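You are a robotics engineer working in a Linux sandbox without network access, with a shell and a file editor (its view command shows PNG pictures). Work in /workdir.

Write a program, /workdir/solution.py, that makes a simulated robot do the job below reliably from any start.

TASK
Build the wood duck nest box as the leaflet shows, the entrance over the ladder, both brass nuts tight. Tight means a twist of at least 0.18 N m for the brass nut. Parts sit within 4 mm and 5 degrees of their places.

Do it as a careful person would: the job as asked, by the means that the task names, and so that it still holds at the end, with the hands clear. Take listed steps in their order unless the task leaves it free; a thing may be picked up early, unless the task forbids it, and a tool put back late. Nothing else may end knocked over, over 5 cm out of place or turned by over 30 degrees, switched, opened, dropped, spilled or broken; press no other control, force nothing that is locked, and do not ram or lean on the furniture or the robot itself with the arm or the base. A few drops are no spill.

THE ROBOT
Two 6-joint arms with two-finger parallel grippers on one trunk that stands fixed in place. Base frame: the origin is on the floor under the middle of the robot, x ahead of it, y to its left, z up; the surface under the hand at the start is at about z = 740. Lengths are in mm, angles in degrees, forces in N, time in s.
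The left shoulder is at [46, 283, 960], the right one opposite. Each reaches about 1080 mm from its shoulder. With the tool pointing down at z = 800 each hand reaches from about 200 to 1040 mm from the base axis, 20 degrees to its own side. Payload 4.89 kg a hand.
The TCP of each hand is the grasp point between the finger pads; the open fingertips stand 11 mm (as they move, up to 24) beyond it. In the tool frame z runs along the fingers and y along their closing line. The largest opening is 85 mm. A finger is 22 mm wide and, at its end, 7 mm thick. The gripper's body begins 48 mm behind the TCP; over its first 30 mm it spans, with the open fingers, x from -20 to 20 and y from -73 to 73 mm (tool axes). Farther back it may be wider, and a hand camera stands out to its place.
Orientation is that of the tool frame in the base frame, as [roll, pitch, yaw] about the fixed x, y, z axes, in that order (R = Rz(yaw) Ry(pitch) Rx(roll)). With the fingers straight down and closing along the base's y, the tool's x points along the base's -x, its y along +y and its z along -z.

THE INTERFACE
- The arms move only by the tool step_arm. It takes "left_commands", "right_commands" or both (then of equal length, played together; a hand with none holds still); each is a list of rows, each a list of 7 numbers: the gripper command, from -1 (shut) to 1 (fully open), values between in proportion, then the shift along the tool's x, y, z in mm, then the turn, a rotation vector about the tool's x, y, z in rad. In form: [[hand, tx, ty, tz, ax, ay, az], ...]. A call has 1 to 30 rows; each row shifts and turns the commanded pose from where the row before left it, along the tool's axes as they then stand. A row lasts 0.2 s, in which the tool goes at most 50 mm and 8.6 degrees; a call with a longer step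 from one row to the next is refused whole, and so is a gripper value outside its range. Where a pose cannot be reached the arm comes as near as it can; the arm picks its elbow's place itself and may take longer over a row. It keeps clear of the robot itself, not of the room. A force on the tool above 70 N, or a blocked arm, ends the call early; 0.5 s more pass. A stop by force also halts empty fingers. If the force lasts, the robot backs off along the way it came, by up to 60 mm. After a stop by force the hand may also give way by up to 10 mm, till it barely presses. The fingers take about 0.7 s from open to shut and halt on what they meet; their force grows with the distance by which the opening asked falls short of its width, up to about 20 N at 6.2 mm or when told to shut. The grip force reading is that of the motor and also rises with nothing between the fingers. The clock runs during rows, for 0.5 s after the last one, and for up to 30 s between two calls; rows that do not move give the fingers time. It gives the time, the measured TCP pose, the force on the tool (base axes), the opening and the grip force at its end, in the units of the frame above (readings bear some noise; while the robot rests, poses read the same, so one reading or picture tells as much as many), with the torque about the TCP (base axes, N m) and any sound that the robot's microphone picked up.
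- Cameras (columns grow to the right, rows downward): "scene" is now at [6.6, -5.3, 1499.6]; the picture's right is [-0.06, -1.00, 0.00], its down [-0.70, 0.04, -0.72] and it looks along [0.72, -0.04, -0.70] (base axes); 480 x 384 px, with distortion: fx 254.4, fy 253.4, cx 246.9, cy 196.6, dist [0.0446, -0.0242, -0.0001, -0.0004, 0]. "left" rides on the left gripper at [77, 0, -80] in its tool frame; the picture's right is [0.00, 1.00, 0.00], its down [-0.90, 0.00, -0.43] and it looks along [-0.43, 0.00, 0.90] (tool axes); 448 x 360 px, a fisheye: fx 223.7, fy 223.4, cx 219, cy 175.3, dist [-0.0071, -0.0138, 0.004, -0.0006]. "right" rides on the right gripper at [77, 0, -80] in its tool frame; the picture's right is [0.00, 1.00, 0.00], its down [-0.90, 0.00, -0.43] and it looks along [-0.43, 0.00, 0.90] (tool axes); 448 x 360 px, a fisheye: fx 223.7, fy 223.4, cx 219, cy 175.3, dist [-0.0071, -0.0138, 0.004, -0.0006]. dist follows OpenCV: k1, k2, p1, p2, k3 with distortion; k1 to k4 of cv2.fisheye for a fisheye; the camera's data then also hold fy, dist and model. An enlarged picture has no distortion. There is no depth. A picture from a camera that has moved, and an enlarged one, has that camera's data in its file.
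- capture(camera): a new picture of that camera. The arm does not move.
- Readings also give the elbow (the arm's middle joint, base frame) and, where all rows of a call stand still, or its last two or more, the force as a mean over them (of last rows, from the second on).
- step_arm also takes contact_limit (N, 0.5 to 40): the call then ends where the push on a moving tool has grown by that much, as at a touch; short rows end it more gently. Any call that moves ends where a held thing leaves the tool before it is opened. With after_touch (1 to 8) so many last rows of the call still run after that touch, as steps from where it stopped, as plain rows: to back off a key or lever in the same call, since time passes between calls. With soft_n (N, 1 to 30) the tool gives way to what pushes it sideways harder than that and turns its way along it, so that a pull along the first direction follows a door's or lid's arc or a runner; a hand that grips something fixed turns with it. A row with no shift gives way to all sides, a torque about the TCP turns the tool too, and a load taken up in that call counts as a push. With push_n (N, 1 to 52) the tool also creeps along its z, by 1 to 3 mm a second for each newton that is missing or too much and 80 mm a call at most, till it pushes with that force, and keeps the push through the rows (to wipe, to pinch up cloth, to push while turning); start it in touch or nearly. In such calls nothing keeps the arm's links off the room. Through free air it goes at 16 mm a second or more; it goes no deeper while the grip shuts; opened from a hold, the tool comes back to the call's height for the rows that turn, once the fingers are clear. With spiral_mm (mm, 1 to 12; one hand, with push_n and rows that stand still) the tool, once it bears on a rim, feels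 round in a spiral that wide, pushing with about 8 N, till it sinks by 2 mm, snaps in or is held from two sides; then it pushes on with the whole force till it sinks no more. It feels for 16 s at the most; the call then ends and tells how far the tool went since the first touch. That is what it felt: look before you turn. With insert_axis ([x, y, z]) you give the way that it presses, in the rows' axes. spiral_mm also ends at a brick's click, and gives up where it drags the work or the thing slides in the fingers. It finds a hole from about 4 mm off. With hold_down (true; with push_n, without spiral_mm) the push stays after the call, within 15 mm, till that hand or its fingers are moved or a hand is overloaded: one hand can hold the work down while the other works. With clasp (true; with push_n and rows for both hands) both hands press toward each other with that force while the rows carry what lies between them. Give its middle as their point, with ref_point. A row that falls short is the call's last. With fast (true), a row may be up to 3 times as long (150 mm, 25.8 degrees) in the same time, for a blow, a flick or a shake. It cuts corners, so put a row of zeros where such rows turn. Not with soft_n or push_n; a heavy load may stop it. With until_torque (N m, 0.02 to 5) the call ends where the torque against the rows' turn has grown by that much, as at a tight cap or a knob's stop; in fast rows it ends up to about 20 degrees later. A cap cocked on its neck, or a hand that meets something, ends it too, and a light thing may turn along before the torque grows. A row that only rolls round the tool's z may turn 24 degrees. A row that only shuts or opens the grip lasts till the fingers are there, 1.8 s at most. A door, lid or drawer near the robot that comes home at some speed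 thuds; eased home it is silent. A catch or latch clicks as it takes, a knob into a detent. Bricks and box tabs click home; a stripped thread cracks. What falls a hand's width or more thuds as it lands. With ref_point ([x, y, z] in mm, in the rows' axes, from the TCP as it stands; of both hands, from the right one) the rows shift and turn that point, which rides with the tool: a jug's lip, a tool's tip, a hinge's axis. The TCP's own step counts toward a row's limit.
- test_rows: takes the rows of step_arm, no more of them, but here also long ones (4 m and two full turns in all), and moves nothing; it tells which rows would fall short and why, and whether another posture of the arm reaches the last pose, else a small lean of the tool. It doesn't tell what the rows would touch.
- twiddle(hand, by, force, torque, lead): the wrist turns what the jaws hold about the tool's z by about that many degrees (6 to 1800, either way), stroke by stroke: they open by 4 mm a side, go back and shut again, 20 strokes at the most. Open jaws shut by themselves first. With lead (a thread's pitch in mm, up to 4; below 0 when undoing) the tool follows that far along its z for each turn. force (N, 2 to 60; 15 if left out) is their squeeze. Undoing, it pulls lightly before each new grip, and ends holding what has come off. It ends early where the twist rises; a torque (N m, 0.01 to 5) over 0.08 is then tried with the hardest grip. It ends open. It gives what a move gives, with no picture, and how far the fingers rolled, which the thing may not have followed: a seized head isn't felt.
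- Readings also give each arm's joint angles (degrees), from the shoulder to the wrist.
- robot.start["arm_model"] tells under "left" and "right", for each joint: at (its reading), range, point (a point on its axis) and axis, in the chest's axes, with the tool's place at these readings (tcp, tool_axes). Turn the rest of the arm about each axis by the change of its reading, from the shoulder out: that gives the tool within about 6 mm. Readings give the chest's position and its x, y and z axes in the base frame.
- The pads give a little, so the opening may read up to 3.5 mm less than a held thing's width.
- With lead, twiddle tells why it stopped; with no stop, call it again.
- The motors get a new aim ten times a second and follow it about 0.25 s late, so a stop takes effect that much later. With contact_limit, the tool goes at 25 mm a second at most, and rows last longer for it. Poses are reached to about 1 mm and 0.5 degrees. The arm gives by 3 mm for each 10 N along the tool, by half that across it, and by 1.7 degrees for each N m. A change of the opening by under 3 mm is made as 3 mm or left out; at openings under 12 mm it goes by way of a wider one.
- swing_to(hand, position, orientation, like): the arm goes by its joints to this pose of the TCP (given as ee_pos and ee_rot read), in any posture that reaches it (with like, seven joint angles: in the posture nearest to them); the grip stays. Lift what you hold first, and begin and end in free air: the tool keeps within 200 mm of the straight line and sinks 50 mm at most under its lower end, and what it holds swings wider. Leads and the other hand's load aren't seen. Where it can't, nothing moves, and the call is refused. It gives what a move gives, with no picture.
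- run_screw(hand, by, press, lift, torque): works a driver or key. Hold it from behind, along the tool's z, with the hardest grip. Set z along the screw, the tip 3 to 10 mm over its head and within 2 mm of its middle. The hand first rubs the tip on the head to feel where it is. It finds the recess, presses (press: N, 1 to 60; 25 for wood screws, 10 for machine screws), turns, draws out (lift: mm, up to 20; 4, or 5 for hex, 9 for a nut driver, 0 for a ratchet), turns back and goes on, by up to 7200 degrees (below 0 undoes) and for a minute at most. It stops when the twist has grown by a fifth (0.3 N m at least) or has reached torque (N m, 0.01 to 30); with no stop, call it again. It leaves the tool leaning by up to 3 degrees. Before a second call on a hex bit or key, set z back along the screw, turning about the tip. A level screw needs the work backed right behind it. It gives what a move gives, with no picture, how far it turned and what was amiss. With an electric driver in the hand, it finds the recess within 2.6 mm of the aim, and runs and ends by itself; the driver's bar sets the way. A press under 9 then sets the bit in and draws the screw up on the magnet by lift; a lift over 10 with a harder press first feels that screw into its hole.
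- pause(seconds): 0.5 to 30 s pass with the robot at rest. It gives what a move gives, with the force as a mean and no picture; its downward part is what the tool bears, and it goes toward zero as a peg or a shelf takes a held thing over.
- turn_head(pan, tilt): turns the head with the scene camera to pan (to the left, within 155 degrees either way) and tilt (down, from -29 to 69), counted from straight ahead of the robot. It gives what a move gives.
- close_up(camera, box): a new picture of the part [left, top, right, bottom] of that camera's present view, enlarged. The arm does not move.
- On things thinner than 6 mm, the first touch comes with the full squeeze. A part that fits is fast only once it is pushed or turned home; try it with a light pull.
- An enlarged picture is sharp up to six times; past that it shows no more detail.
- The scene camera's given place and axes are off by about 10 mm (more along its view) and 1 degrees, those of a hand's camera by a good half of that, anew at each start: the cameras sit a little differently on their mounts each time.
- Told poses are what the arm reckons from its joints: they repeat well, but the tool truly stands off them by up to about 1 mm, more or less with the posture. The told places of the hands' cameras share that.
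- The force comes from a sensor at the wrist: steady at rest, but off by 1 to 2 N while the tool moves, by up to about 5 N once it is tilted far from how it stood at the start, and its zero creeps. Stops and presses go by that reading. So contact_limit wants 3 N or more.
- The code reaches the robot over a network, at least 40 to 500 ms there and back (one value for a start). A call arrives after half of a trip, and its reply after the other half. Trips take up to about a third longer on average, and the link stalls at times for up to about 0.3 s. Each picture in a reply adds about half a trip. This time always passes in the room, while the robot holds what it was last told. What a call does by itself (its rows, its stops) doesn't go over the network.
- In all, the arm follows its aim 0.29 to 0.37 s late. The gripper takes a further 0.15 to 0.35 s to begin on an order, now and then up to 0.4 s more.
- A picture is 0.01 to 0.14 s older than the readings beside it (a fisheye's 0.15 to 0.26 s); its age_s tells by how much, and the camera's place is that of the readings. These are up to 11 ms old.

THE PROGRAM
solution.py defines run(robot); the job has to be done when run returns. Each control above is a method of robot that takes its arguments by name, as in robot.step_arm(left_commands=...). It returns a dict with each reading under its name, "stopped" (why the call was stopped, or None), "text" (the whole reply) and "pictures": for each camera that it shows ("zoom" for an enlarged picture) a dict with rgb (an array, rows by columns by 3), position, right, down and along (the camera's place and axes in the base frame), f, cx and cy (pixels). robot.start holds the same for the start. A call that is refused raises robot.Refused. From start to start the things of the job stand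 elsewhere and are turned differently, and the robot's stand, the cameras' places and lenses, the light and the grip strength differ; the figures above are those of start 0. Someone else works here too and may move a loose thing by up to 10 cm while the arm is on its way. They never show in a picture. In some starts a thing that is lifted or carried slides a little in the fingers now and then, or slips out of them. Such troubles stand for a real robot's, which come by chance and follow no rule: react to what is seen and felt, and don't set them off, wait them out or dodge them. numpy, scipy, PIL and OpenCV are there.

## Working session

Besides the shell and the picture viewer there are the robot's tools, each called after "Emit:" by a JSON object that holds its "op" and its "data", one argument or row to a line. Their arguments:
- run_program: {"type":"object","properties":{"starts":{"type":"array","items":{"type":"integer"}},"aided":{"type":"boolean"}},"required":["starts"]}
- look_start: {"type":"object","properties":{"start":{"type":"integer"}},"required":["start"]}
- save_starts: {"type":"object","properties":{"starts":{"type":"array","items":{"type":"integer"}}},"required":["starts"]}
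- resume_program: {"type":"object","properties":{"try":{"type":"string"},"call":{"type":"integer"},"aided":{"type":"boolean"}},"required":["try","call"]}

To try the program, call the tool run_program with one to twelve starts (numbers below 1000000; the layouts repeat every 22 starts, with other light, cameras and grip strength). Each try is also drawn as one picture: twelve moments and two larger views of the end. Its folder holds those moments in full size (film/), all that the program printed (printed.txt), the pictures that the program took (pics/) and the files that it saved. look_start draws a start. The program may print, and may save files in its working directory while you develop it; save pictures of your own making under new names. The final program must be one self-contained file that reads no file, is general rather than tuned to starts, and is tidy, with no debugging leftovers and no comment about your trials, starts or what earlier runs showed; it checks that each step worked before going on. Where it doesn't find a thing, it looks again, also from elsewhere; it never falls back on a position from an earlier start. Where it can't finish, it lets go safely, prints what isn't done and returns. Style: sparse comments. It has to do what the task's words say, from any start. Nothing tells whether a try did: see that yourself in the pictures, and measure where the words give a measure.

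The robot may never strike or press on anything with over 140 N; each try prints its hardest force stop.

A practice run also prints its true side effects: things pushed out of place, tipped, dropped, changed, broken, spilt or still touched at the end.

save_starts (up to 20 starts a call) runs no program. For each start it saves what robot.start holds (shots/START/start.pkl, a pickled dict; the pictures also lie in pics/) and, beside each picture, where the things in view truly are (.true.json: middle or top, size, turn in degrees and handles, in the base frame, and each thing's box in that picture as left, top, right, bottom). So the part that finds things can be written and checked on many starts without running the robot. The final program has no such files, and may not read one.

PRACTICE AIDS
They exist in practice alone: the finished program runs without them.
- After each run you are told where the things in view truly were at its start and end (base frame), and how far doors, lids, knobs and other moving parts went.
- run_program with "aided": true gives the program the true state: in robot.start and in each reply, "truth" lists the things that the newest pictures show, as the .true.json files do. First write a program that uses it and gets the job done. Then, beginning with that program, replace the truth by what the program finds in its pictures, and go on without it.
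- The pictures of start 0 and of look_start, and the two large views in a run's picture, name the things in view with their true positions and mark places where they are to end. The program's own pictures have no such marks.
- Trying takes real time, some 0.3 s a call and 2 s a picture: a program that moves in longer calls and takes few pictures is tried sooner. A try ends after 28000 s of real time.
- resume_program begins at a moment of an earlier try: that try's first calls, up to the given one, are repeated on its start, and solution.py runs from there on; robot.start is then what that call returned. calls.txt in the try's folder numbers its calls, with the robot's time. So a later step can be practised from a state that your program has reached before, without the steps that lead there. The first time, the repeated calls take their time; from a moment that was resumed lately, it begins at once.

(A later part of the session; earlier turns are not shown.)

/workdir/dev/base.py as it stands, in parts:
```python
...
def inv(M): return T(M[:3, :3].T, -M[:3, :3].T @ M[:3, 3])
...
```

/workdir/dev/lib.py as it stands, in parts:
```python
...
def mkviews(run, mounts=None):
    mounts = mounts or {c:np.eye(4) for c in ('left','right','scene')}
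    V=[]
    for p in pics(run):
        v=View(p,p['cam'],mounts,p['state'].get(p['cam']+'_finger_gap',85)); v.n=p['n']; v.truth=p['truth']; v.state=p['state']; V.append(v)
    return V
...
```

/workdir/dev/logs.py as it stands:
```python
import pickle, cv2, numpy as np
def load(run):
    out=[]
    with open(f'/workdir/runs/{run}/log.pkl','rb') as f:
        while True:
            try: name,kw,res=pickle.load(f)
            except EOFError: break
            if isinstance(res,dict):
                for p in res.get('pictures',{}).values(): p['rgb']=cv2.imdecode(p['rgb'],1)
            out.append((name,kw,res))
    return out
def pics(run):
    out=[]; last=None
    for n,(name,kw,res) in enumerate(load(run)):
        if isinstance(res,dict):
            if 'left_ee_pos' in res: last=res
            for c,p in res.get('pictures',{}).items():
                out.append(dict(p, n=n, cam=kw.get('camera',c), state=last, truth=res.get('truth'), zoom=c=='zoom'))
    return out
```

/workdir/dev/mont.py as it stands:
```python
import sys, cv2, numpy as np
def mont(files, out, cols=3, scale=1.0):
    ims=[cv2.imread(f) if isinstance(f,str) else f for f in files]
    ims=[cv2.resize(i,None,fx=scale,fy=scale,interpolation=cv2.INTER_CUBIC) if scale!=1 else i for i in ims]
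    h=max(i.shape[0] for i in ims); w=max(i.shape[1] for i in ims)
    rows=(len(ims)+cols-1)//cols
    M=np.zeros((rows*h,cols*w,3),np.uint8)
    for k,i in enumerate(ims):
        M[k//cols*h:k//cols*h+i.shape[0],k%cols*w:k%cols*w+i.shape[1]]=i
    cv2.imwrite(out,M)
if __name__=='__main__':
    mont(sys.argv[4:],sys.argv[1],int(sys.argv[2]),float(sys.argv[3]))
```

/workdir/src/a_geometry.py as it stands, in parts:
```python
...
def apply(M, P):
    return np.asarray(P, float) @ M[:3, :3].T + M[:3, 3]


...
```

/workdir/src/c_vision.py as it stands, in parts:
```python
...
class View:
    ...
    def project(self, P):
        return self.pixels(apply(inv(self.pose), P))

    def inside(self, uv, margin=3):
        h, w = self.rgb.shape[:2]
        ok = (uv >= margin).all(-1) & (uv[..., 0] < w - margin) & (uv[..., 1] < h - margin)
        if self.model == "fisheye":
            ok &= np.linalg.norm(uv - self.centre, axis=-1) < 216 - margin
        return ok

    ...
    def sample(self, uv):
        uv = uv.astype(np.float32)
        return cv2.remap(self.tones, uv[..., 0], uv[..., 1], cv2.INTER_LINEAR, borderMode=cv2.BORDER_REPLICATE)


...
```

```bash
cd /workdir; tail -80 solution.py; ls runs/007_start1 runs/007_start1/pics; cat shots/0/pics/*scene*.true.json | head -c 5000
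```

```text
        for a, p, d in zip(self.ax, self.pt, np.radians(np.array(q) - self.q0)):
            R = Rot.from_rotvec(a * d).as_matrix(); M = M @ T(R, p - R @ p)
        return M @ self.M0

def ik(h, M, flip=False):
    s = 1 if h == 'left' else -1
    m = np.array([1, s, 1]); z = M[:3, 2] * m; x = M[:3, 0] * m
    W = M[:3, 3] * m - 242 * z - (60, 420, 960)
    d = math.hypot(W[0], W[1])
    if d < 140: return None
    a = math.atan2(W[1], W[0]) + math.asin(134 / d)
    u = np.array([math.cos(a), math.sin(a), 0]); n = np.array([-u[1], u[0], 0])
    e = np.cross(z, n); ne = np.linalg.norm(e)
    if ne < 1e-6: return None
    e = e / ne * (-1 if flip else 1)
    q6 = math.degrees(math.atan2(ne * (-1 if flip else 1), -z @ n))
    P = W - 100 * e; r, hh = P @ u, P[2]; L = math.hypot(r, hh)
    if L >= 817 or L < 60: return None
    q4 = math.acos((L * L - 425 ** 2 - 392 ** 2) / (2 * 425 * 392))
    q2 = math.atan2(r, hh) - math.atan2(392 * math.sin(q4), 425 + 392 * math.cos(q4))
    q5 = (math.degrees(q2 + q4 - math.atan2(e @ u, e[2])) + 90 + 76.5) % 360 - 76.5
    q7 = math.degrees(math.atan2(np.cross(-e, x) @ -z, -e @ x))
    return np.array([-math.degrees(a), math.degrees(q2), 0, math.degrees(q4), q5, q6, q7])

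def grip_cmd(gap): return float(np.clip(gap / 42.5 - 1, -1, 1))
def rows_to(A, B, g, step=30., turn=7.):
    D = inv(A) @ B; w = Rot.from_matrix(D[:3, :3]).as_rotvec()
    n = max(1, math.ceil(max(np.linalg.norm(D[:3, 3]) / step, math.degrees(np.linalg.norm(w)) / turn)))
    return [[g, *map(float, Rot.from_rotvec(w * k / n).as_matrix().T @ D[:3, 3] / n), *map(float, w / n)] for k in range(n)]
def show(tag, r, h):
    print(tag, 't', r['clock'], r[h+'_ee_pos'], r[h+'_ee_rot'], 'F', r[h+'_wrist_force'], 'M', r[h+'_wrist_torque'], 'gap', r[h+'_finger_gap'], r[h+'_grasp_force'], 'stop', r['stopped'], list(r.get('pictures', {})), 'real %.1f' % (time.time() % 10000))

class Recorder:
    def __init__(self, robot):
        import pickle
        self._r, self.Refused, self.start = robot, robot.Refused, robot.start
        self._f = open('log.pkl', 'wb'); self._p = pickle; self.n = 0
        self._put('start', {}, robot.start)
    def _put(self, name, kw, res):
        out = dict(res) if isinstance(res, dict) else res
        if isinstance(out, dict) and 'pictures' in out:
            out['pictures'] = {c: {**p, 'rgb': cv2.imencode('.png', np.ascontiguousarray(p['rgb']))[1]} for c, p in out['pictures'].items()}
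        self._p.dump((name, kw, out), self._f); self._f.flush()
    def __getattr__(self, name):
        def call(**kw):
            res = getattr(self._r, name)(**kw); self.n += 1
            self._put(name, kw, res); return res
        return call

def run(robot):
    robot = Recorder(robot)
    t0=time.time()
    y0 = [t for t in robot.start['truth'] if t['name']=='entrance board'][0]['centre'][1]-203
    st={'r':robot.start}
    def both(L, R):
        rows={h:rows_to(pose_of(st['r'],h), M, 1, 45., 8.) for h,M in (('left',L),('right',R))}
        n=max(map(len,rows.values()))+1
        rows={h:r+[[1,0,0,0,0,0,0]]*(n-len(r)) for h,r in rows.items()}
        for k in range(0,n,30):
            st['r']=robot.step_arm(left_commands=rows['left'][k:k+30], right_commands=rows['right'][k:k+30])
            if st['r']['stopped']: print(st['r']['stopped'])
    def P(s, x, y, z, yaw, tilt=0): return T(rz(s*yaw)@ry(-tilt)@DOWN, (x, y0+s*y, z))
    def look(box, full=True):
        for h in ('left','right'):
            if full: robot.capture(camera=h)
            robot.close_up(camera=h, box=box)
    if y0>=0: both(P(1,730,0,1100,-90), P(-1,650,400,1130,-45)); hh='left'
    else: both(P(1,650,400,1130,-45), P(-1,730,0,1100,-90)); hh='right'
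    robot.capture(camera=hh); robot.close_up(camera=hh, box=[99,5,339,215])
    both(P(1,700,260,1130,-90), P(-1,700,260,1130,-90)); look([99,20,339,220])
    both(P(1,760,335,1050,0,-10), P(-1,760,335,1050,0,-10)); look([109,20,329,220], False)
    both(P(1,720,470,1130,85), P(-1,720,470,1130,85)); look([99,20,339,220])
    both(P(1,480,620,1130,0), P(-1,480,620,1130,0))
    robot.capture(camera='scene')
    p=robot.start['pictures']['scene']
    def px(X):
        c=np.array([p['right'],p['down'],p['along']])@(np.array(X)-p['position']); return np.array([p['cx'],p['cy']])+p['f']*c[:2]/c[2]
    for Y,w in ((0,70),(400,80),(-400,80)):
        c=px([800,y0+Y,780]); robot.close_up(camera='scene', box=[int(c[0]-w),int(c[1]-w*.8),int(c[0]+w),int(c[1]+w*.8)])
    print('real', t0%10000, time.time()%10000)
runs/007_start1:
calls.txt
film
film.png
log.pkl
pics
printed.txt
solution.py

runs/007_start1/pics:
000_left.json
000_left.png
000_right.json
000_right.png
000_scene.json
000_scene.png
002_left.json
002_left.png
003_zoom.json
003_zoom.png
006_left.json
006_left.png
007_zoom.json
007_zoom.png
008_right.json
008_right.png
009_zoom.json
009_zoom.png
012_zoom.json
012_zoom.png
013_zoom.json
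013_zoom.png
015_left.json
015_left.png
017_zoom.json
017_zoom.png
018_right.json
018_right.png
019_zoom.json
019_zoom.png
022_scene.json
022_scene.png
023_zoom.json
023_zoom.png
024_zoom.json
024_zoom.png
025_zoom.json
025_zoom.png
{"time_s": 0.0, "things": [{"name": "nest box floor", "centre": [805.0, -7.0, 777.0], "size": [250.0, 250.0, 74.0], "yaw": -90.0, "tilt": 0, "foot_top_z": [740.0, 814.0], "box": [202, 162, 265, 216]}, {"name": "wall board", "centre": [740.0, 247.0, 804.0], "size": [250.0, 15.0, 110.0], "yaw": 0.0, "tilt": 0, "foot_top_z": [749.0, 859.0], "box": [157, 165, 176, 229]}, {"name": "wall board", "centre": [740.0, -247.0, 804.0], "size": [250.0, 15.0, 110.0], "yaw": 0.0, "tilt": 0, "foot_top_z": [749.0, 859.0], "box": [285, 162, 303, 224]}, {"name": "wall board", "centre": [740.0, 291.0, 804.0], "size": [250.0, 15.0, 110.0], "yaw": 0.0, "tilt": 0, "foot_top_z": [749.0, 859.0], "box": [144, 165, 165, 229]}, {"name": "wall board", "centre": [740.0, -291.0, 804.0], "size": [250.0, 15.0, 110.0], "yaw": 0.0, "tilt": 0, "foot_top_z": [749.0, 859.0], "box": [295, 162, 316, 224]}, {"name": "wall board", "centre": [740.0, 335.0, 804.0], "size": [250.0, 15.0, 110.0], "yaw": 0.0, "tilt": 0, "foot_top_z": [749.0, 859.0], "box": [131, 165, 154, 229]}, {"name": "wall board", "centre": [740.0, -335.0, 804.0], "size": [250.0, 15.0, 110.0], "yaw": 0.0, "tilt": 0, "foot_top_z": [749.0, 859.0], "box": [305, 161, 328, 224]}, {"name": "wall board", "centre": [740.0, 379.0, 804.0], "size": [250.0, 15.0, 110.0], "yaw": 0.0, "tilt": 0, "foot_top_z": [749.0, 859.0], "box": [117, 165, 143, 230]}, {"name": "wall board", "centre": [740.0, -379.0, 804.0], "size": [250.0, 15.0, 110.0], "yaw": 0.0, "tilt": 0, "foot_top_z": [749.0, 859.0], "box": [316, 161, 341, 223]}, {"name": "entrance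 board", "centre": [740.0, 203.0, 804.0], "size": [250.0, 15.0, 110.0], "yaw": 0.0, "tilt": 0, "foot_top_z": [749.0, 859.0], "box": [171, 165, 187, 229]}, {"name": "wall board", "centre": [740.0, -203.0, 804.0], "size": [250.0, 15.0, 110.0], "yaw": 0.0, "tilt": 0, "foot_top_z": [749.0, 859.0], "box": [275, 162, 291, 224]}, {"name": "wall board", "centre": [740.0, 423.0, 804.0], "size": [250.0, 15.0, 110.0], "yaw": 0.0, "tilt": 0, "foot_top_z": [749.0, 859.0], "box": [103, 165, 131, 230]}, {"name": "wall board", "centre": [740.0, -423.0, 804.0], "size": [250.0, 15.0, 110.0], "yaw": 0.0, "tilt": 0, "foot_top_z": [749.0, 859.0], "box": [326, 161, 352, 223]}, {"name": "top board", "centre": [740.0, 467.0, 795.0], "size": [250.0, 15.0, 92.0], "yaw": 0.0, "tilt": 0, "foot_top_z": [749.0, 841.0], "box": [96, 176, 119, 231]}, {"name": "top board", "centre": [740.0, -467.0, 795.0], "size": [250.0, 15.0, 92.0], "yaw": 0.0, "tilt": 0, "foot_top_z": [749.0, 841.0], "box": [337, 171, 360, 222]}, {"name": "duckling ladder", "centre": [619.0, 17.0, 749.0], "size": [50.0, 18.0, 200.0], "yaw": -5.0, "tilt": 90, "foot_top_z": [740.0, 758.0], "box": [200, 219, 254, 233]}]}
```

```bash
cd /workdir/dev; cat > t_view.py <<'EOF'
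from lib import *
import sys
run=sys.argv[1]
P=pics(run)
ims=[p['rgb'][...,::-1] for p in P]
print([(p['n'],p['cam'],p['zoom']) for p in P])
mont(ims[3:], 'v/a.png', 4, 1.0)
EOF
python t_view.py 007_start7; ls ../runs/004_start0/pics ../start0/pics
```

```text
[(0, 'scene', False), (0, 'right', False), (0, 'left', False), (2, 'left', False), (3, 'left', True), (5, 'left', False), (6, 'left', True), (7, 'right', False), (8, 'right', True), (10, 'left', True), (11, 'right', True), (13, 'left', False), (14, 'left', True), (15, 'right', False), (16, 'right', True), (18, 'scene', False), (19, 'scene', True), (20, 'scene', True), (21, 'scene', True)]
../runs/004_start0/pics:
000_left.json
000_left.png
000_right.json
000_right.png
000_scene.json
000_scene.png
004_left.json
004_left.png
005_zoom.json
005_zoom.png
008_left.json
008_left.png
009_zoom.json
009_zoom.png
010_zoom.json
010_zoom.png
012_zoom.json
012_zoom.png
013_zoom.json
013_zoom.png
014_zoom.json
014_zoom.png
018_left.json
018_left.png
019_zoom.json
019_zoom.png
020_zoom.json
020_zoom.png
021_zoom.json
021_zoom.png
022_zoom.json
022_zoom.png
023_zoom.json
023_zoom.png
027_left.json
027_left.png
028_zoom.json
028_zoom.png
029_zoom.json
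029_zoom.png
030_zoom.json
030_zoom.png
031_zoom.json
031_zoom.png
032_zoom.json
032_zoom.png
037_left.json
037_left.png
041_left.json
041_left.png
042_zoom.json
042_zoom.png
043_zoom.json
043_zoom.png
044_zoom.json
044_zoom.png
045_zoom.json
045_zoom.png
046_zoom.json
046_zoom.png
050_left.json
050_left.png
056_right.json
056_right.png
057_zoom.json
057_zoom.png
058_zoom.json
058_zoom.png
059_zoom.json
059_zoom.png
060_zoom.json
060_zoom.png
061_zoom.json
061_zoom.png

../start0/pics:
000_left.json
000_left.png
000_right.json
000_right.png
000_scene.json
000_scene.png
```

View /workdir/dev/v/a.png

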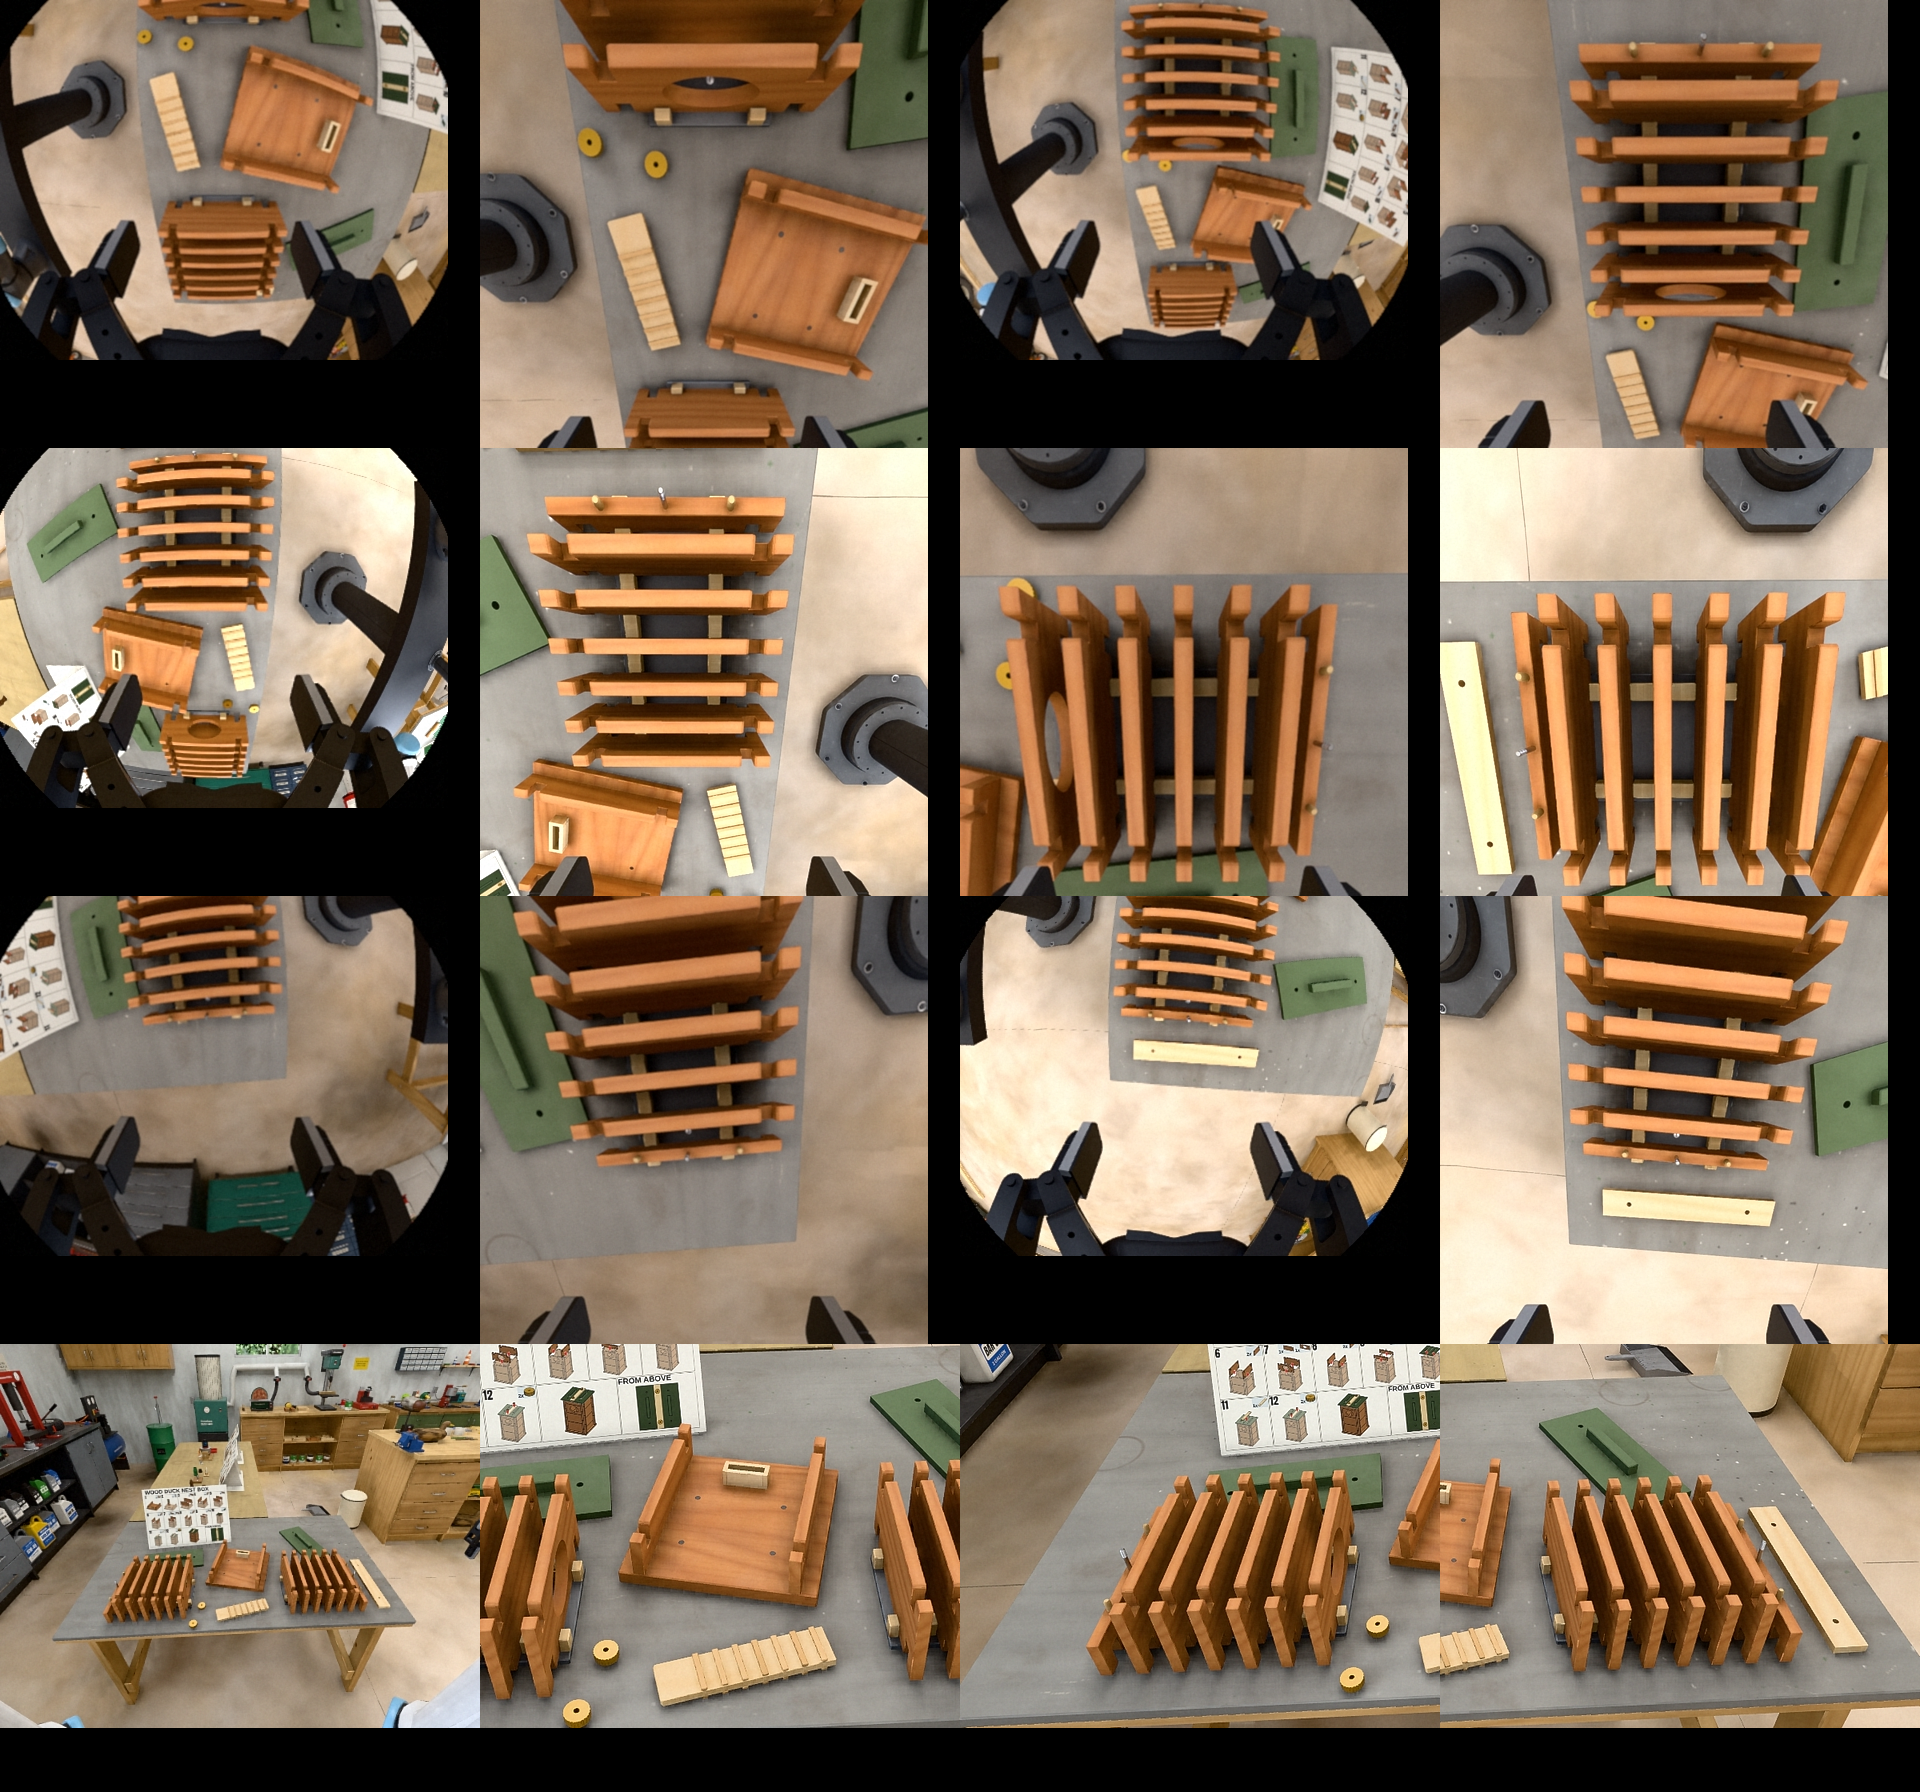

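```bash
cd /workdir; ls runs/005_start0 runs/005_start0/film; cat runs/005_start0/printed.txt | tail -30; python -c "
import cv2; print(cv2.imread('runs/005_start0/film.png').shape)"
```

```text
runs/005_start0:
calls.txt
film
film.png
pics
printed.txt
solution.py

runs/005_start0/film:
00_0s.png
01_6s.png
02_6s.png
03_12s.png
04_19s.png
05_25s.png
06_25s.png
07_33s.png
08_39s.png
09_44s.png
10_44s.png
11_46s.png
chest position: [-0.1, -0.0, 960.0]
chest axes: [[1.0, 0.0, 0.0], [0.0, 1.0, 0.0], [0.0, 0.0, 1.0]]
head pan, tilt: [-3.3, 44.2]
dict_keys(['stopped', 'text', 'clock', 'left_ee_pos', 'left_ee_rot', 'left_wrist_force', 'left_mean force', 'left_wrist_torque', 'left_finger_gap', 'left_grasp_force', 'left_joint angles', 'left_elbow', 'right_ee_pos', 'right_ee_rot', 'right_wrist_force', 'right_mean force', 'right_wrist_torque', 'right_finger_gap', 'right_grasp_force', 'right_joint angles', 'right_elbow', "left joints allow a turn about the tool's z of", 'chest position', 'chest axes', 'head pan, tilt', 'truth', 'pictures'])
zero t 2.2 [655.8, 225.1, 1080.0] [-180.0, 0.0, -180.0] F [0.1, 0.2, 0.2] M [-0.04, 0.01, 0.0] gap 85.2 0.1 stop None [] real 8832.2
dx10 t 3.4 [665.4, 225.4, 1080.2] [-180.0, 0.0, -180.0] F [0.4, -0.4, -0.2] M [0.03, 0.04, 0.0] gap 85.2 0.1 stop None [] real 8833.4
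dx10 t 4.6 [675.8, 225.0, 1079.9] [-180.0, 0.0, -180.0] F [-0.4, -0.1, 0.0] M [0.01, -0.08, 0.0] gap 85.2 0.1 stop None [] real 8834.9
dx10 t 5.8 [685.5, 225.1, 1080.0] [-180.0, 0.0, -180.0] F [-0.5, 0.3, -0.1] M [-0.07, -0.1, 0.0] gap 85.2 0.0 stop None [] real 8836.5
gap60 t 7.3 [685.5, 225.0, 1079.6] [-180.0, 0.0, -180.0] F [-0.6, 0.3, -0.1] M [-0.07, -0.1, 0.0] gap 60.4 0.1 stop None [] real 8839.6
gap45 t 9.0 [685.5, 225.0, 1079.7] [-180.0, 0.0, -180.0] F [-0.9, 0.7, -0.1] M [-0.12, -0.13, 0.0] gap 45.2 0.0 stop None [] real 8841.8
gap35 t 10.6 [685.5, 225.0, 1079.7] [-180.0, 0.0, -180.0] F [-0.9, 0.6, -0.1] M [-0.1, -0.13, -0.01] gap 35.2 0.1 stop None [] real 8844.0
gap25 t 12.2 [685.5, 225.0, 1079.7] [-180.0, 0.0, -180.0] F [-0.7, 0.5, -0.3] M [-0.08, -0.11, -0.01] gap 25.2 0.1 stop None [] real 8845.8
gap15 t 13.8 [685.5, 225.0, 1079.7] [-180.0, 0.0, -180.0] F [-1.0, 0.7, 0.0] M [-0.13, -0.14, -0.01] gap 15.2 0.1 stop None [] real 8848.5
gap5 t 15.3 [685.5, 225.0, 1079.7] [-180.0, 0.0, -180.0] F [-0.8, 0.5, 0.1] M [-0.08, -0.12, 0.0] gap 4.8 0.0 stop None [] real 8850.6
gap0 t 16.9 [685.5, 225.0, 1079.7] [-180.0, 0.0, -180.0] F [-0.7, 0.6, 0.1] M [-0.1, -0.12, 0.0] gap 0.0 16.3 stop None [] real 8852.9
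gap35 t 18.6 [685.5, 225.0, 1079.8] [-180.0, 0.0, -180.0] F [-0.8, 0.6, -0.1] M [-0.1, -0.12, 0.0] gap 34.8 0.0 stop None [] real 8855.4
over t 21.4 [805.6, 89.8, 900.1] [179.9, -0.1, -180.0] F [-0.9, 0.0, 0.2] M [-0.02, -0.1, 0.0] gap 34.8 0.0 stop None [] real 8859.7
zero t 22.6 [805.4, 90.0, 900.1] [-180.0, 0.0, -180.0] F [-0.3, 0.4, 0.3] M [-0.07, -0.04, 0.01] gap 34.8 0.1 stop None [] real 8860.9
down t 25.1 [805.2, 90.0, 795.2] [-180.0, 0.0, -180.0] F [-0.3, -0.2, 0.2] M [0.04, -0.05, 0.01] gap 34.8 0.0 stop None [] real 8863.8
shut t 26.7 [805.2, 90.2, 795.3] [-180.0, 0.0, -180.0] F [0.1, 0.5, -0.2] M [0.06, -0.21, 0.03] gap 14.8 20.1 stop None [] real 8866.7
lift3 t 27.9 [805.1, 90.2, 795.7] [179.9, 0.0, -180.0] F [0.3, 0.1, -3.3] M [-0.01, 0.16, 0.02] gap 14.8 20.1 stop None [] real 8868.7
drag t 30.1 [865.1, 90.3, 799.4] [179.9, 0.0, -179.8] F [-0.2, 0.7, -5.9] M [0.44, -0.03, 0.01] gap 15.2 20.0 stop None [] real 8873.0
turn t 32.5 [831.7, 83.9, 798.8] [-179.9, -0.1, -160.3] F [0.6, 0.1, -5.8] M [0.56, 0.25, 0.01] gap 15.2 19.4 stop None [] real 8878.1
turn t 35.0 [802.6, 67.2, 798.0] [-179.9, -0.1, -140.0] F [-0.1, 0.0, -4.7] M [0.27, 0.18, -0.07] gap 14.8 19.9 stop None [] real 8883.5
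lift t 36.9 [802.3, 67.6, 817.7] [179.8, 0.2, -139.9] F [-0.2, 0.6, -6.5] M [0.38, 0.36, -0.01] gap 15.2 20.1 stop None [] real 8887.0
lift t 39.3 [802.4, 67.0, 847.4] [-179.8, -0.1, -140.0] F [-0.4, 0.3, -6.3] M [0.41, 0.33, 0.0] gap 15.2 19.8 stop None [] real 8891.7
lower t 42.8 [802.5, 67.3, 798.8] [-179.8, -0.1, -140.0] F [-0.9, 0.5, -5.6] M [0.4, 0.26, 0.0] gap 15.2 19.7 stop None [] real 8898.9
open t 44.3 [803.5, 66.5, 799.6] [-179.8, -0.1, -140.0] F [0.0, 0.6, 0.1] M [-0.09, 0.0, 0.0] gap 34.8 0.1 stop None [] real 8901.7
up t 46.3 [802.9, 67.0, 948.5] [179.7, 0.0, -140.0] F [-0.2, 0.4, -0.4] M [-0.07, -0.04, 0.0] gap 34.8 0.0 stop None [] real 8904.4
[{'name': 'nest box floor', 'centre': [866.0, -8.0, 777.0], 'size': [250.0, 250.0, 74.0], 'yaw': -50.0, 'tilt': 0, 'foot_top_z': [740.0, 814.0]}, {'name': 'wall board', 'centre': [740.0, 247.0, 804.0], 'size': [250.0, 15.0, 110.0], 'yaw': 0.0, 'tilt': 0, 'foot_top_z': [749.0, 859.0]}, {'name': 'wall board', 'centre': [740.0, -247.0, 804.0], 'size': [250.0, 15.0, 110.0], 'yaw': 0.0, 'tilt': 0, 'foot_top_z': [749.0, 859.0]}, {'name': 'wall board', 'centre': [740.0, 291.0, 804.0], 'size': [250.0, 15.0, 110.0], 'yaw': 0.0, 'tilt': 0, 'foot_top_z': [749.0, 859.0]}, {'name': 'wall board', 'centre': [740.0, -291.0, 804.0], 'size': [250.0, 15.0, 110.0], 'yaw': 0.0, 'tilt': 0, 'foot_top_z': [749.0, 859.0]}, {'name': 'wall board', 'centre': [740.0, 335.0, 804.0], 'size': [250.0, 15.0, 110.0], 'yaw': 0.0, 'tilt': 0, 'foot_top_z': [749.0, 859.0]}, {'name': 'wall board', 'centre': [740.0, -335.0, 804.0], 'size': [250.0, 15.0, 110.0], 'yaw': 0.0, 'tilt': 0, 'foot_top_z': [749.0, 859.0]}, {'name': 'wall board', 'centre': [740.0, 379.0, 804.0], 'size': [250.0, 15.0, 110.0], 'yaw': 0.0, 'tilt': 0, 'foot_top_z': [749.0, 859.0]}, {'name':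 'wall board', 'centre': [740.0, -379.0, 804.0], 'size': [250.0, 15.0, 110.0], 'yaw': 0.0, 'tilt': 0, 'foot_top_z': [749.0, 859.0]}, {'name': 'entrance board', 'centre': [740.0, 203.0, 804.0], 'size': [250.0, 15.0, 110.0], 'yaw': 0.0, 'tilt': 0, 'foot_top_z': [749.0, 859.0]}, {'name': 'wall board', 'centre': [740.0, -203.0, 804.0], 'size': [250.0, 15.0, 110.0], 'yaw': 0.0, 'tilt': 0, 'foot_top_z': [749.0, 859.0]}, {'name': 'wall board', 'centre': [740.0, 423.0, 804.0], 'size': [250.0, 15.0, 110.0], 'yaw': 0.0, 'tilt': 0, 'foot_top_z': [749.0, 859.0]}, {'name': 'wall board', 'centre': [740.0, -423.0, 804.0], 'size': [250.0, 15.0, 110.0], 'yaw': 0.0, 'tilt': 0, 'foot_top_z': [749.0, 859.0]}, {'name': 'top board', 'centre': [740.0, 467.0, 795.0], 'size': [250.0, 15.0, 92.0], 'yaw': 0.0, 'tilt': 0, 'foot_top_z': [749.0, 841.0]}, {'name': 'top board', 'centre': [740.0, -467.0, 795.0], 'size': [250.0, 15.0, 92.0], 'yaw': 0.0, 'tilt': 0, 'foot_top_z': [749.0, 841.0]}, {'name': 'duckling ladder', 'centre': [619.0, 17.0, 749.0], 'size': [50.0, 18.0, 200.0], 'yaw': -5.0, 'tilt': 90, 'foot_top_z': [740.0, 758.0]}]
(1000, 1280, 3)
```

View /workdir/runs/005_start0/film.png

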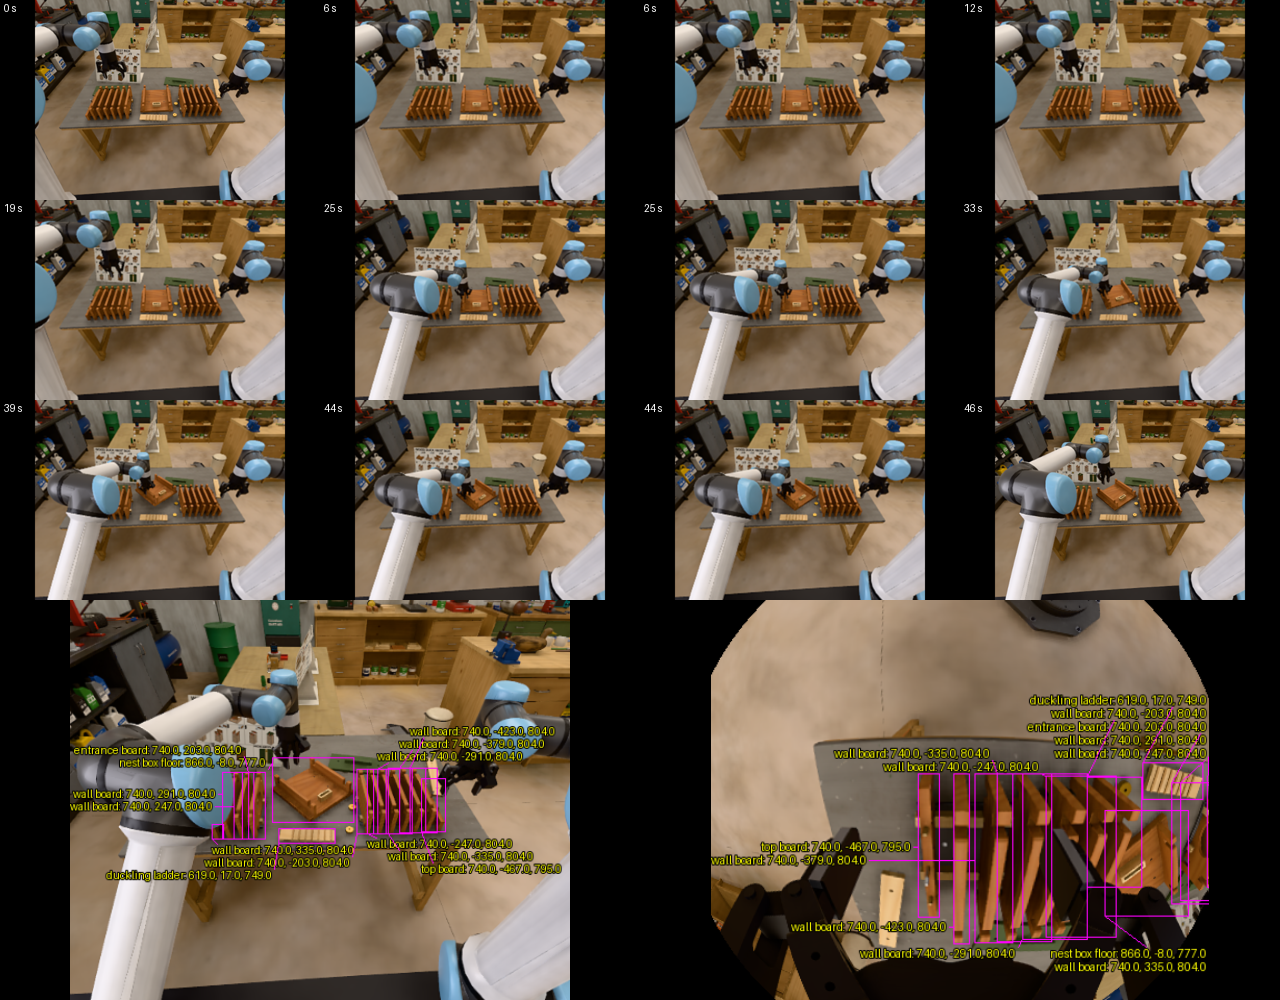

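```bash
cd /workdir/dev; cat ../runs/004_start0/pics/009_zoom.json; echo; cat ../runs/004_start0/pics/008_left.json; echo; cat ../runs/004_start0/calls.txt | cut -c1-150 | head -70; python mont.py v/a.png 7 0.6 ../runs/004_start0/pics/*zoom.png
```

```text
{"position": [800.8, 400.0, 1050.2], "right": [0.1171, -0.9915, -0.0573], "down": [-0.4393, 0.0, -0.8984], "along": [0.8907, 0.1304, -0.4355], "f": 443.1, "cx": 223.8, "cy": 224.5, "age_s": 0.183}
{"position": [800.7, 400.0, 1050.2], "right": [0.1171, -0.9915, -0.0573], "down": [-0.4393, 0.0, -0.8984], "along": [0.8907, 0.1304, -0.4354], "f": 223.7, "cx": 219.0, "cy": 175.3, "fy": 223.4, "dist": [-0.0071, -0.0138, 0.004, -0.0006], "model": "fisheye", "age_s": 0.187}
1 5.0 s swing_to
2 6.4 s pause
3 6.7 s capture
4 7.2 s close_up
5 9.0 s swing_to
6 10.3 s pause
7 10.7 s capture
8 11.3 s close_up
9 11.8 s close_up
10 12.3 s close_up
11 12.9 s close_up
12 13.3 s close_up
13 18.1 s swing_to
14 19.5 s pause
15 19.8 s capture
16 20.3 s close_up
17 20.9 s close_up
18 21.4 s close_up
19 21.9 s close_up
20 22.4 s close_up
21 26.0 s swing_to
22 27.3 s pause
23 27.7 s capture
24 28.2 s close_up
25 28.7 s close_up
26 29.2 s close_up
27 29.8 s close_up
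28 30.2 s close_up
29 34.1 s swing_to
30 35.4 s pause
31 35.8 s capture
32 39.6 s swing_to
33 41.0 s pause
34 41.3 s capture
35 41.9 s close_up
36 42.4 s close_up
37 42.9 s close_up
38 43.4 s close_up
39 43.9 s close_up
40 47.2 s swing_to
41 48.6 s pause
42 49.0 s capture
43 52.2 s swing_to
44 53.6 s pause
45 53.9 s capture
46 54.4 s close_up
47 54.9 s close_up
48 55.4 s close_up
49 56.0 s close_up
50 56.5 s close_up
```

View /workdir/dev/v/a.png

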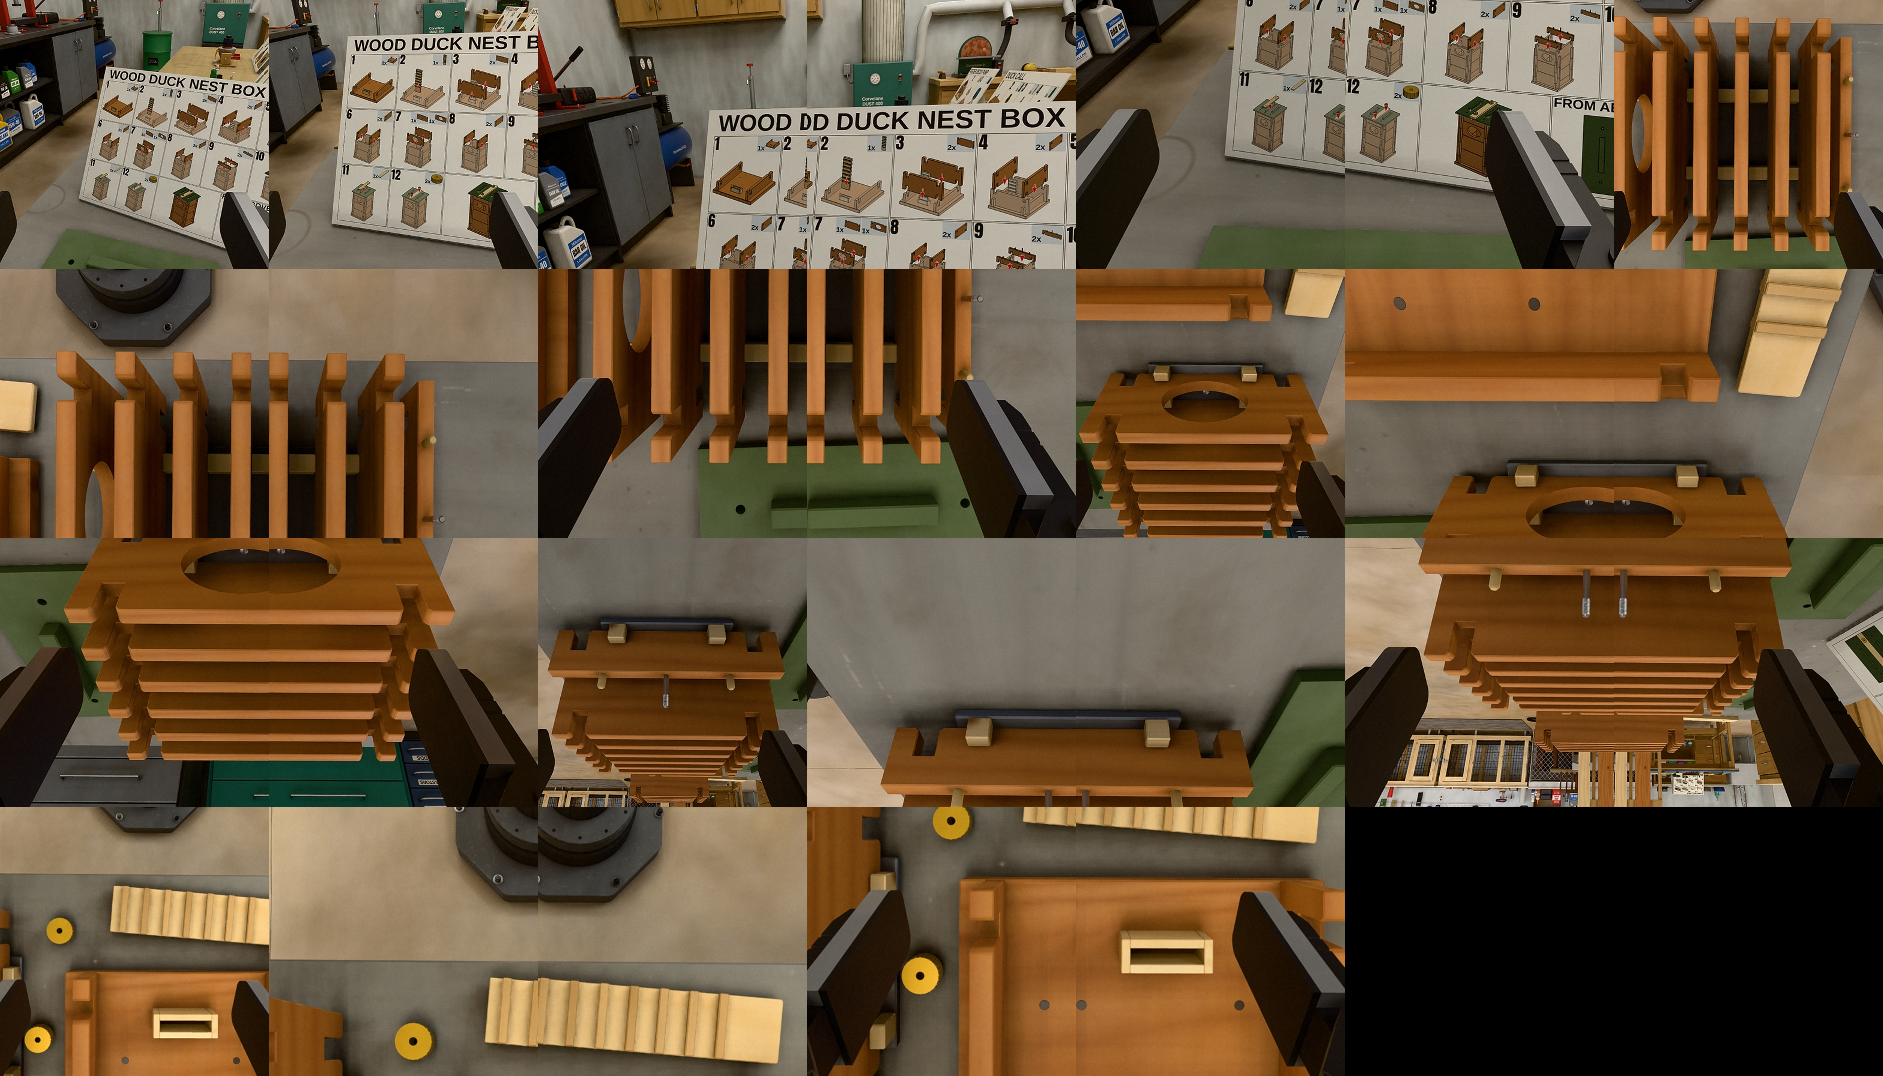

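```bash
cd /workdir/dev; cat > t_tone.py <<'EOF'
from lib import *
MM=pickle.load(open('mounts.pkl','rb'))
for run in ['007_start1','007_start7','007_start13','007_start16']:
    V=mkviews(run,MM[run]); y0=[t for t in V[0].truth if t['name']=='entrance board'][0]['centre'][1]-203
    for v in V:
        g=np.stack(np.meshgrid(np.arange(600,1200,8.),np.arange(-600,600,8.)+y0,[740.]),-1).reshape(-1,3)
        uv=v.project(g); ok=v.inside(uv)&(apply(inv(v.pose),g)[:,2]>0)
        if ok.sum()<50: continue
        t=v.sample(uv[ok][None])[0]; c=np.c_[t[:,0]-t[:,1],t[:,1]-t[:,2],t[:,1]]
        m=(c[:,0]>-.1)&(c[:,0]<.3)&(c[:,1]>-.1)&(c[:,1]<.28)&(c[:,2]>4.5)
        ref=np.median(c[m],0)
        for k in range(5):
            mm=(np.abs(c-ref)<(.06,.06,.3)).all(1); ref=np.median(c[mm],0)
        print(run,v.n,v.camera,v.model,ref,'%.2f'%mm.mean(), 'mean',v.rgb.mean().round())
EOF
python t_tone.py | sort -k1,1 -k3,3 -s
```

```text
007_start1 0 left fisheye [0.11 0.11 4.86] 0.30 mean 82.0
007_start1 2 left fisheye [0.11 0.11 4.82] 0.35 mean 82.0
007_start1 3 left pinhole [0.11 0.11 4.87] 0.36 mean 95.0
007_start1 5 left fisheye [0.11 0.11 4.83] 0.25 mean 80.0
007_start1 6 left pinhole [0.11 0.11 4.75] 0.24 mean 78.0
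007_start1 10 left pinhole [0.1  0.1  4.84] 0.24 mean 85.0
007_start1 13 left fisheye [0.1  0.1  4.79] 0.34 mean 70.0
007_start1 14 left pinhole [0.1  0.1  4.83] 0.32 mean 83.0
007_start1 0 right fisheye [0.08 0.09 4.92] 0.32 mean 99.0
007_start1 7 right fisheye [0.07 0.09 4.87] 0.29 mean 75.0
007_start1 8 right pinhole [0.08 0.09 4.93] 0.35 mean 102.0
007_start1 11 right pinhole [0.09 0.1  4.93] 0.24 mean 104.0
007_start1 15 right fisheye [0.08 0.09 4.85] 0.43 mean 97.0
007_start1 16 right pinhole [0.08 0.09 4.87] 0.37 mean 105.0
007_start1 0 scene radial [0.04 0.09 4.88] 0.35 mean 105.0
007_start1 18 scene radial [0.04 0.09 4.9 ] 0.35 mean 100.0
007_start1 19 scene pinhole [0.04 0.09 4.93] 0.37 mean 100.0
007_start1 20 scene pinhole [0.04 0.08 4.92] 0.35 mean 93.0
007_start1 21 scene pinhole [0.05 0.09 4.94] 0.41 mean 101.0
007_start13 0 left fisheye [0.07 0.09 4.9 ] 0.30 mean 84.0
007_start13 2 left fisheye [0.08 0.1  4.85] 0.34 mean 85.0
007_start13 3 left pinhole [0.08 0.1  4.8 ] 0.36 mean 92.0
007_start13 5 left fisheye [0.07 0.1  4.84] 0.26 mean 80.0
007_start13 6 left pinhole [0.07 0.09 4.83] 0.30 mean 89.0
007_start13 10 left pinhole [0.07 0.08 4.85] 0.29 mean 86.0
007_start13 13 left fisheye [0.07 0.09 4.8 ] 0.42 mean 69.0
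007_start13 14 left pinhole [0.07 0.08 4.9 ] 0.35 mean 92.0
007_start13 0 right fisheye [0.03 0.08 4.9 ] 0.30 mean 90.0
007_start13 7 right fisheye [0.03 0.09 4.91] 0.26 mean 78.0
007_start13 8 right pinhole [0.04 0.09 4.9 ] 0.30 mean 97.0
007_start13 11 right pinhole [0.04 0.09 4.88] 0.21 mean 95.0
007_start13 15 right fisheye [0.03 0.09 4.95] 0.42 mean 103.0
007_start13 16 right pinhole [0.04 0.09 4.9 ] 0.37 mean 106.0
007_start13 0 scene radial [0.07 0.11 4.92] 0.34 mean 108.0
007_start13 18 scene radial [0.07 0.11 4.92] 0.35 mean 97.0
007_start13 19 scene pinhole [0.07 0.11 4.94] 0.35 mean 100.0
007_start13 20 scene pinhole [0.06 0.11 4.94] 0.37 mean 95.0
007_start13 21 scene pinhole [0.07 0.11 4.96] 0.39 mean 107.0
007_start16 0 left fisheye [0.03 0.11 5.23] 0.29 mean 115.0
007_start16 2 left fisheye [0.03 0.11 5.14] 0.34 mean 105.0
007_start16 3 left pinhole [0.03 0.11 5.23] 0.37 mean 138.0
007_start16 5 left fisheye [0.03 0.11 5.1 ] 0.26 mean 95.0
007_start16 6 left pinhole [0.03 0.11 5.13] 0.33 mean 116.0
007_start16 10 left pinhole [0.03 0.1  5.1 ] 0.28 mean 113.0
007_start16 13 left fisheye [0.03 0.1  5.16] 0.42 mean 108.0
007_start16 14 left pinhole [0.03 0.1  5.14] 0.35 mean 119.0
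007_start16 0 right fisheye [0.03 0.11 4.93] 0.32 mean 92.0
007_start16 7 right fisheye [0.03 0.11 4.95] 0.29 mean 79.0
007_start16 8 right pinhole [0.03 0.11 4.93] 0.29 mean 92.0
007_start16 11 right pinhole [0.03 0.11 4.91] 0.23 mean 91.0
007_start16 15 right fisheye [0.03 0.11 4.93] 0.41 mean 98.0
007_start16 16 right pinhole [0.04 0.11 4.88] 0.32 mean 97.0
007_start16 0 scene radial [0.02 0.08 5.18] 0.36 mean 144.0
007_start16 18 scene radial [0.02 0.08 5.2 ] 0.39 mean 135.0
007_start16 19 scene pinhole [0.02 0.08 5.23] 0.40 mean 138.0
007_start16 20 scene pinhole [0.01 0.08 5.22] 0.41 mean 133.0
007_start16 21 scene pinhole [0.02 0.08 5.25] 0.42 mean 148.0
007_start7 0 left fisheye [0.06 0.06 5.04] 0.20 mean 104.0
007_start7 2 left fisheye [0.06 0.06 5.01] 0.33 mean 102.0
007_start7 3 left pinhole [0.06 0.06 4.95] 0.36 mean 104.0
007_start7 5 left fisheye [0.06 0.06 5.02] 0.25 mean 99.0
007_start7 6 left pinhole [0.06 0.06 5.  ] 0.27 mean 105.0
007_start7 10 left pinhole [0.05 0.05 5.05] 0.25 mean 105.0
007_start7 13 left fisheye [0.05 0.05 5.03] 0.40 mean 89.0
007_start7 14 left pinhole [0.05 0.05 5.05] 0.36 mean 107.0
007_start7 0 right fisheye [0.03 0.05 5.2 ] 0.25 mean 132.0
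007_start7 7 right fisheye [0.03 0.05 5.26] 0.27 mean 122.0
007_start7 8 right pinhole [0.03 0.05 5.27] 0.32 mean 149.0
007_start7 11 right pinhole [0.04 0.05 5.21] 0.21 mean 145.0
007_start7 15 right fisheye [0.03 0.05 5.21] 0.43 mean 146.0
007_start7 16 right pinhole [0.04 0.05 5.2 ] 0.37 mean 153.0
007_start7 0 scene radial [0.02 0.05 5.1 ] 0.30 mean 126.0
007_start7 18 scene radial [0.02 0.05 5.1 ] 0.35 mean 124.0
007_start7 19 scene pinhole [0.03 0.05 5.14] 0.36 mean 131.0
007_start7 20 scene pinhole [0.02 0.04 5.14] 0.37 mean 122.0
007_start7 21 scene pinhole [0.03 0.05 5.17] 0.37 mean 129.0
```

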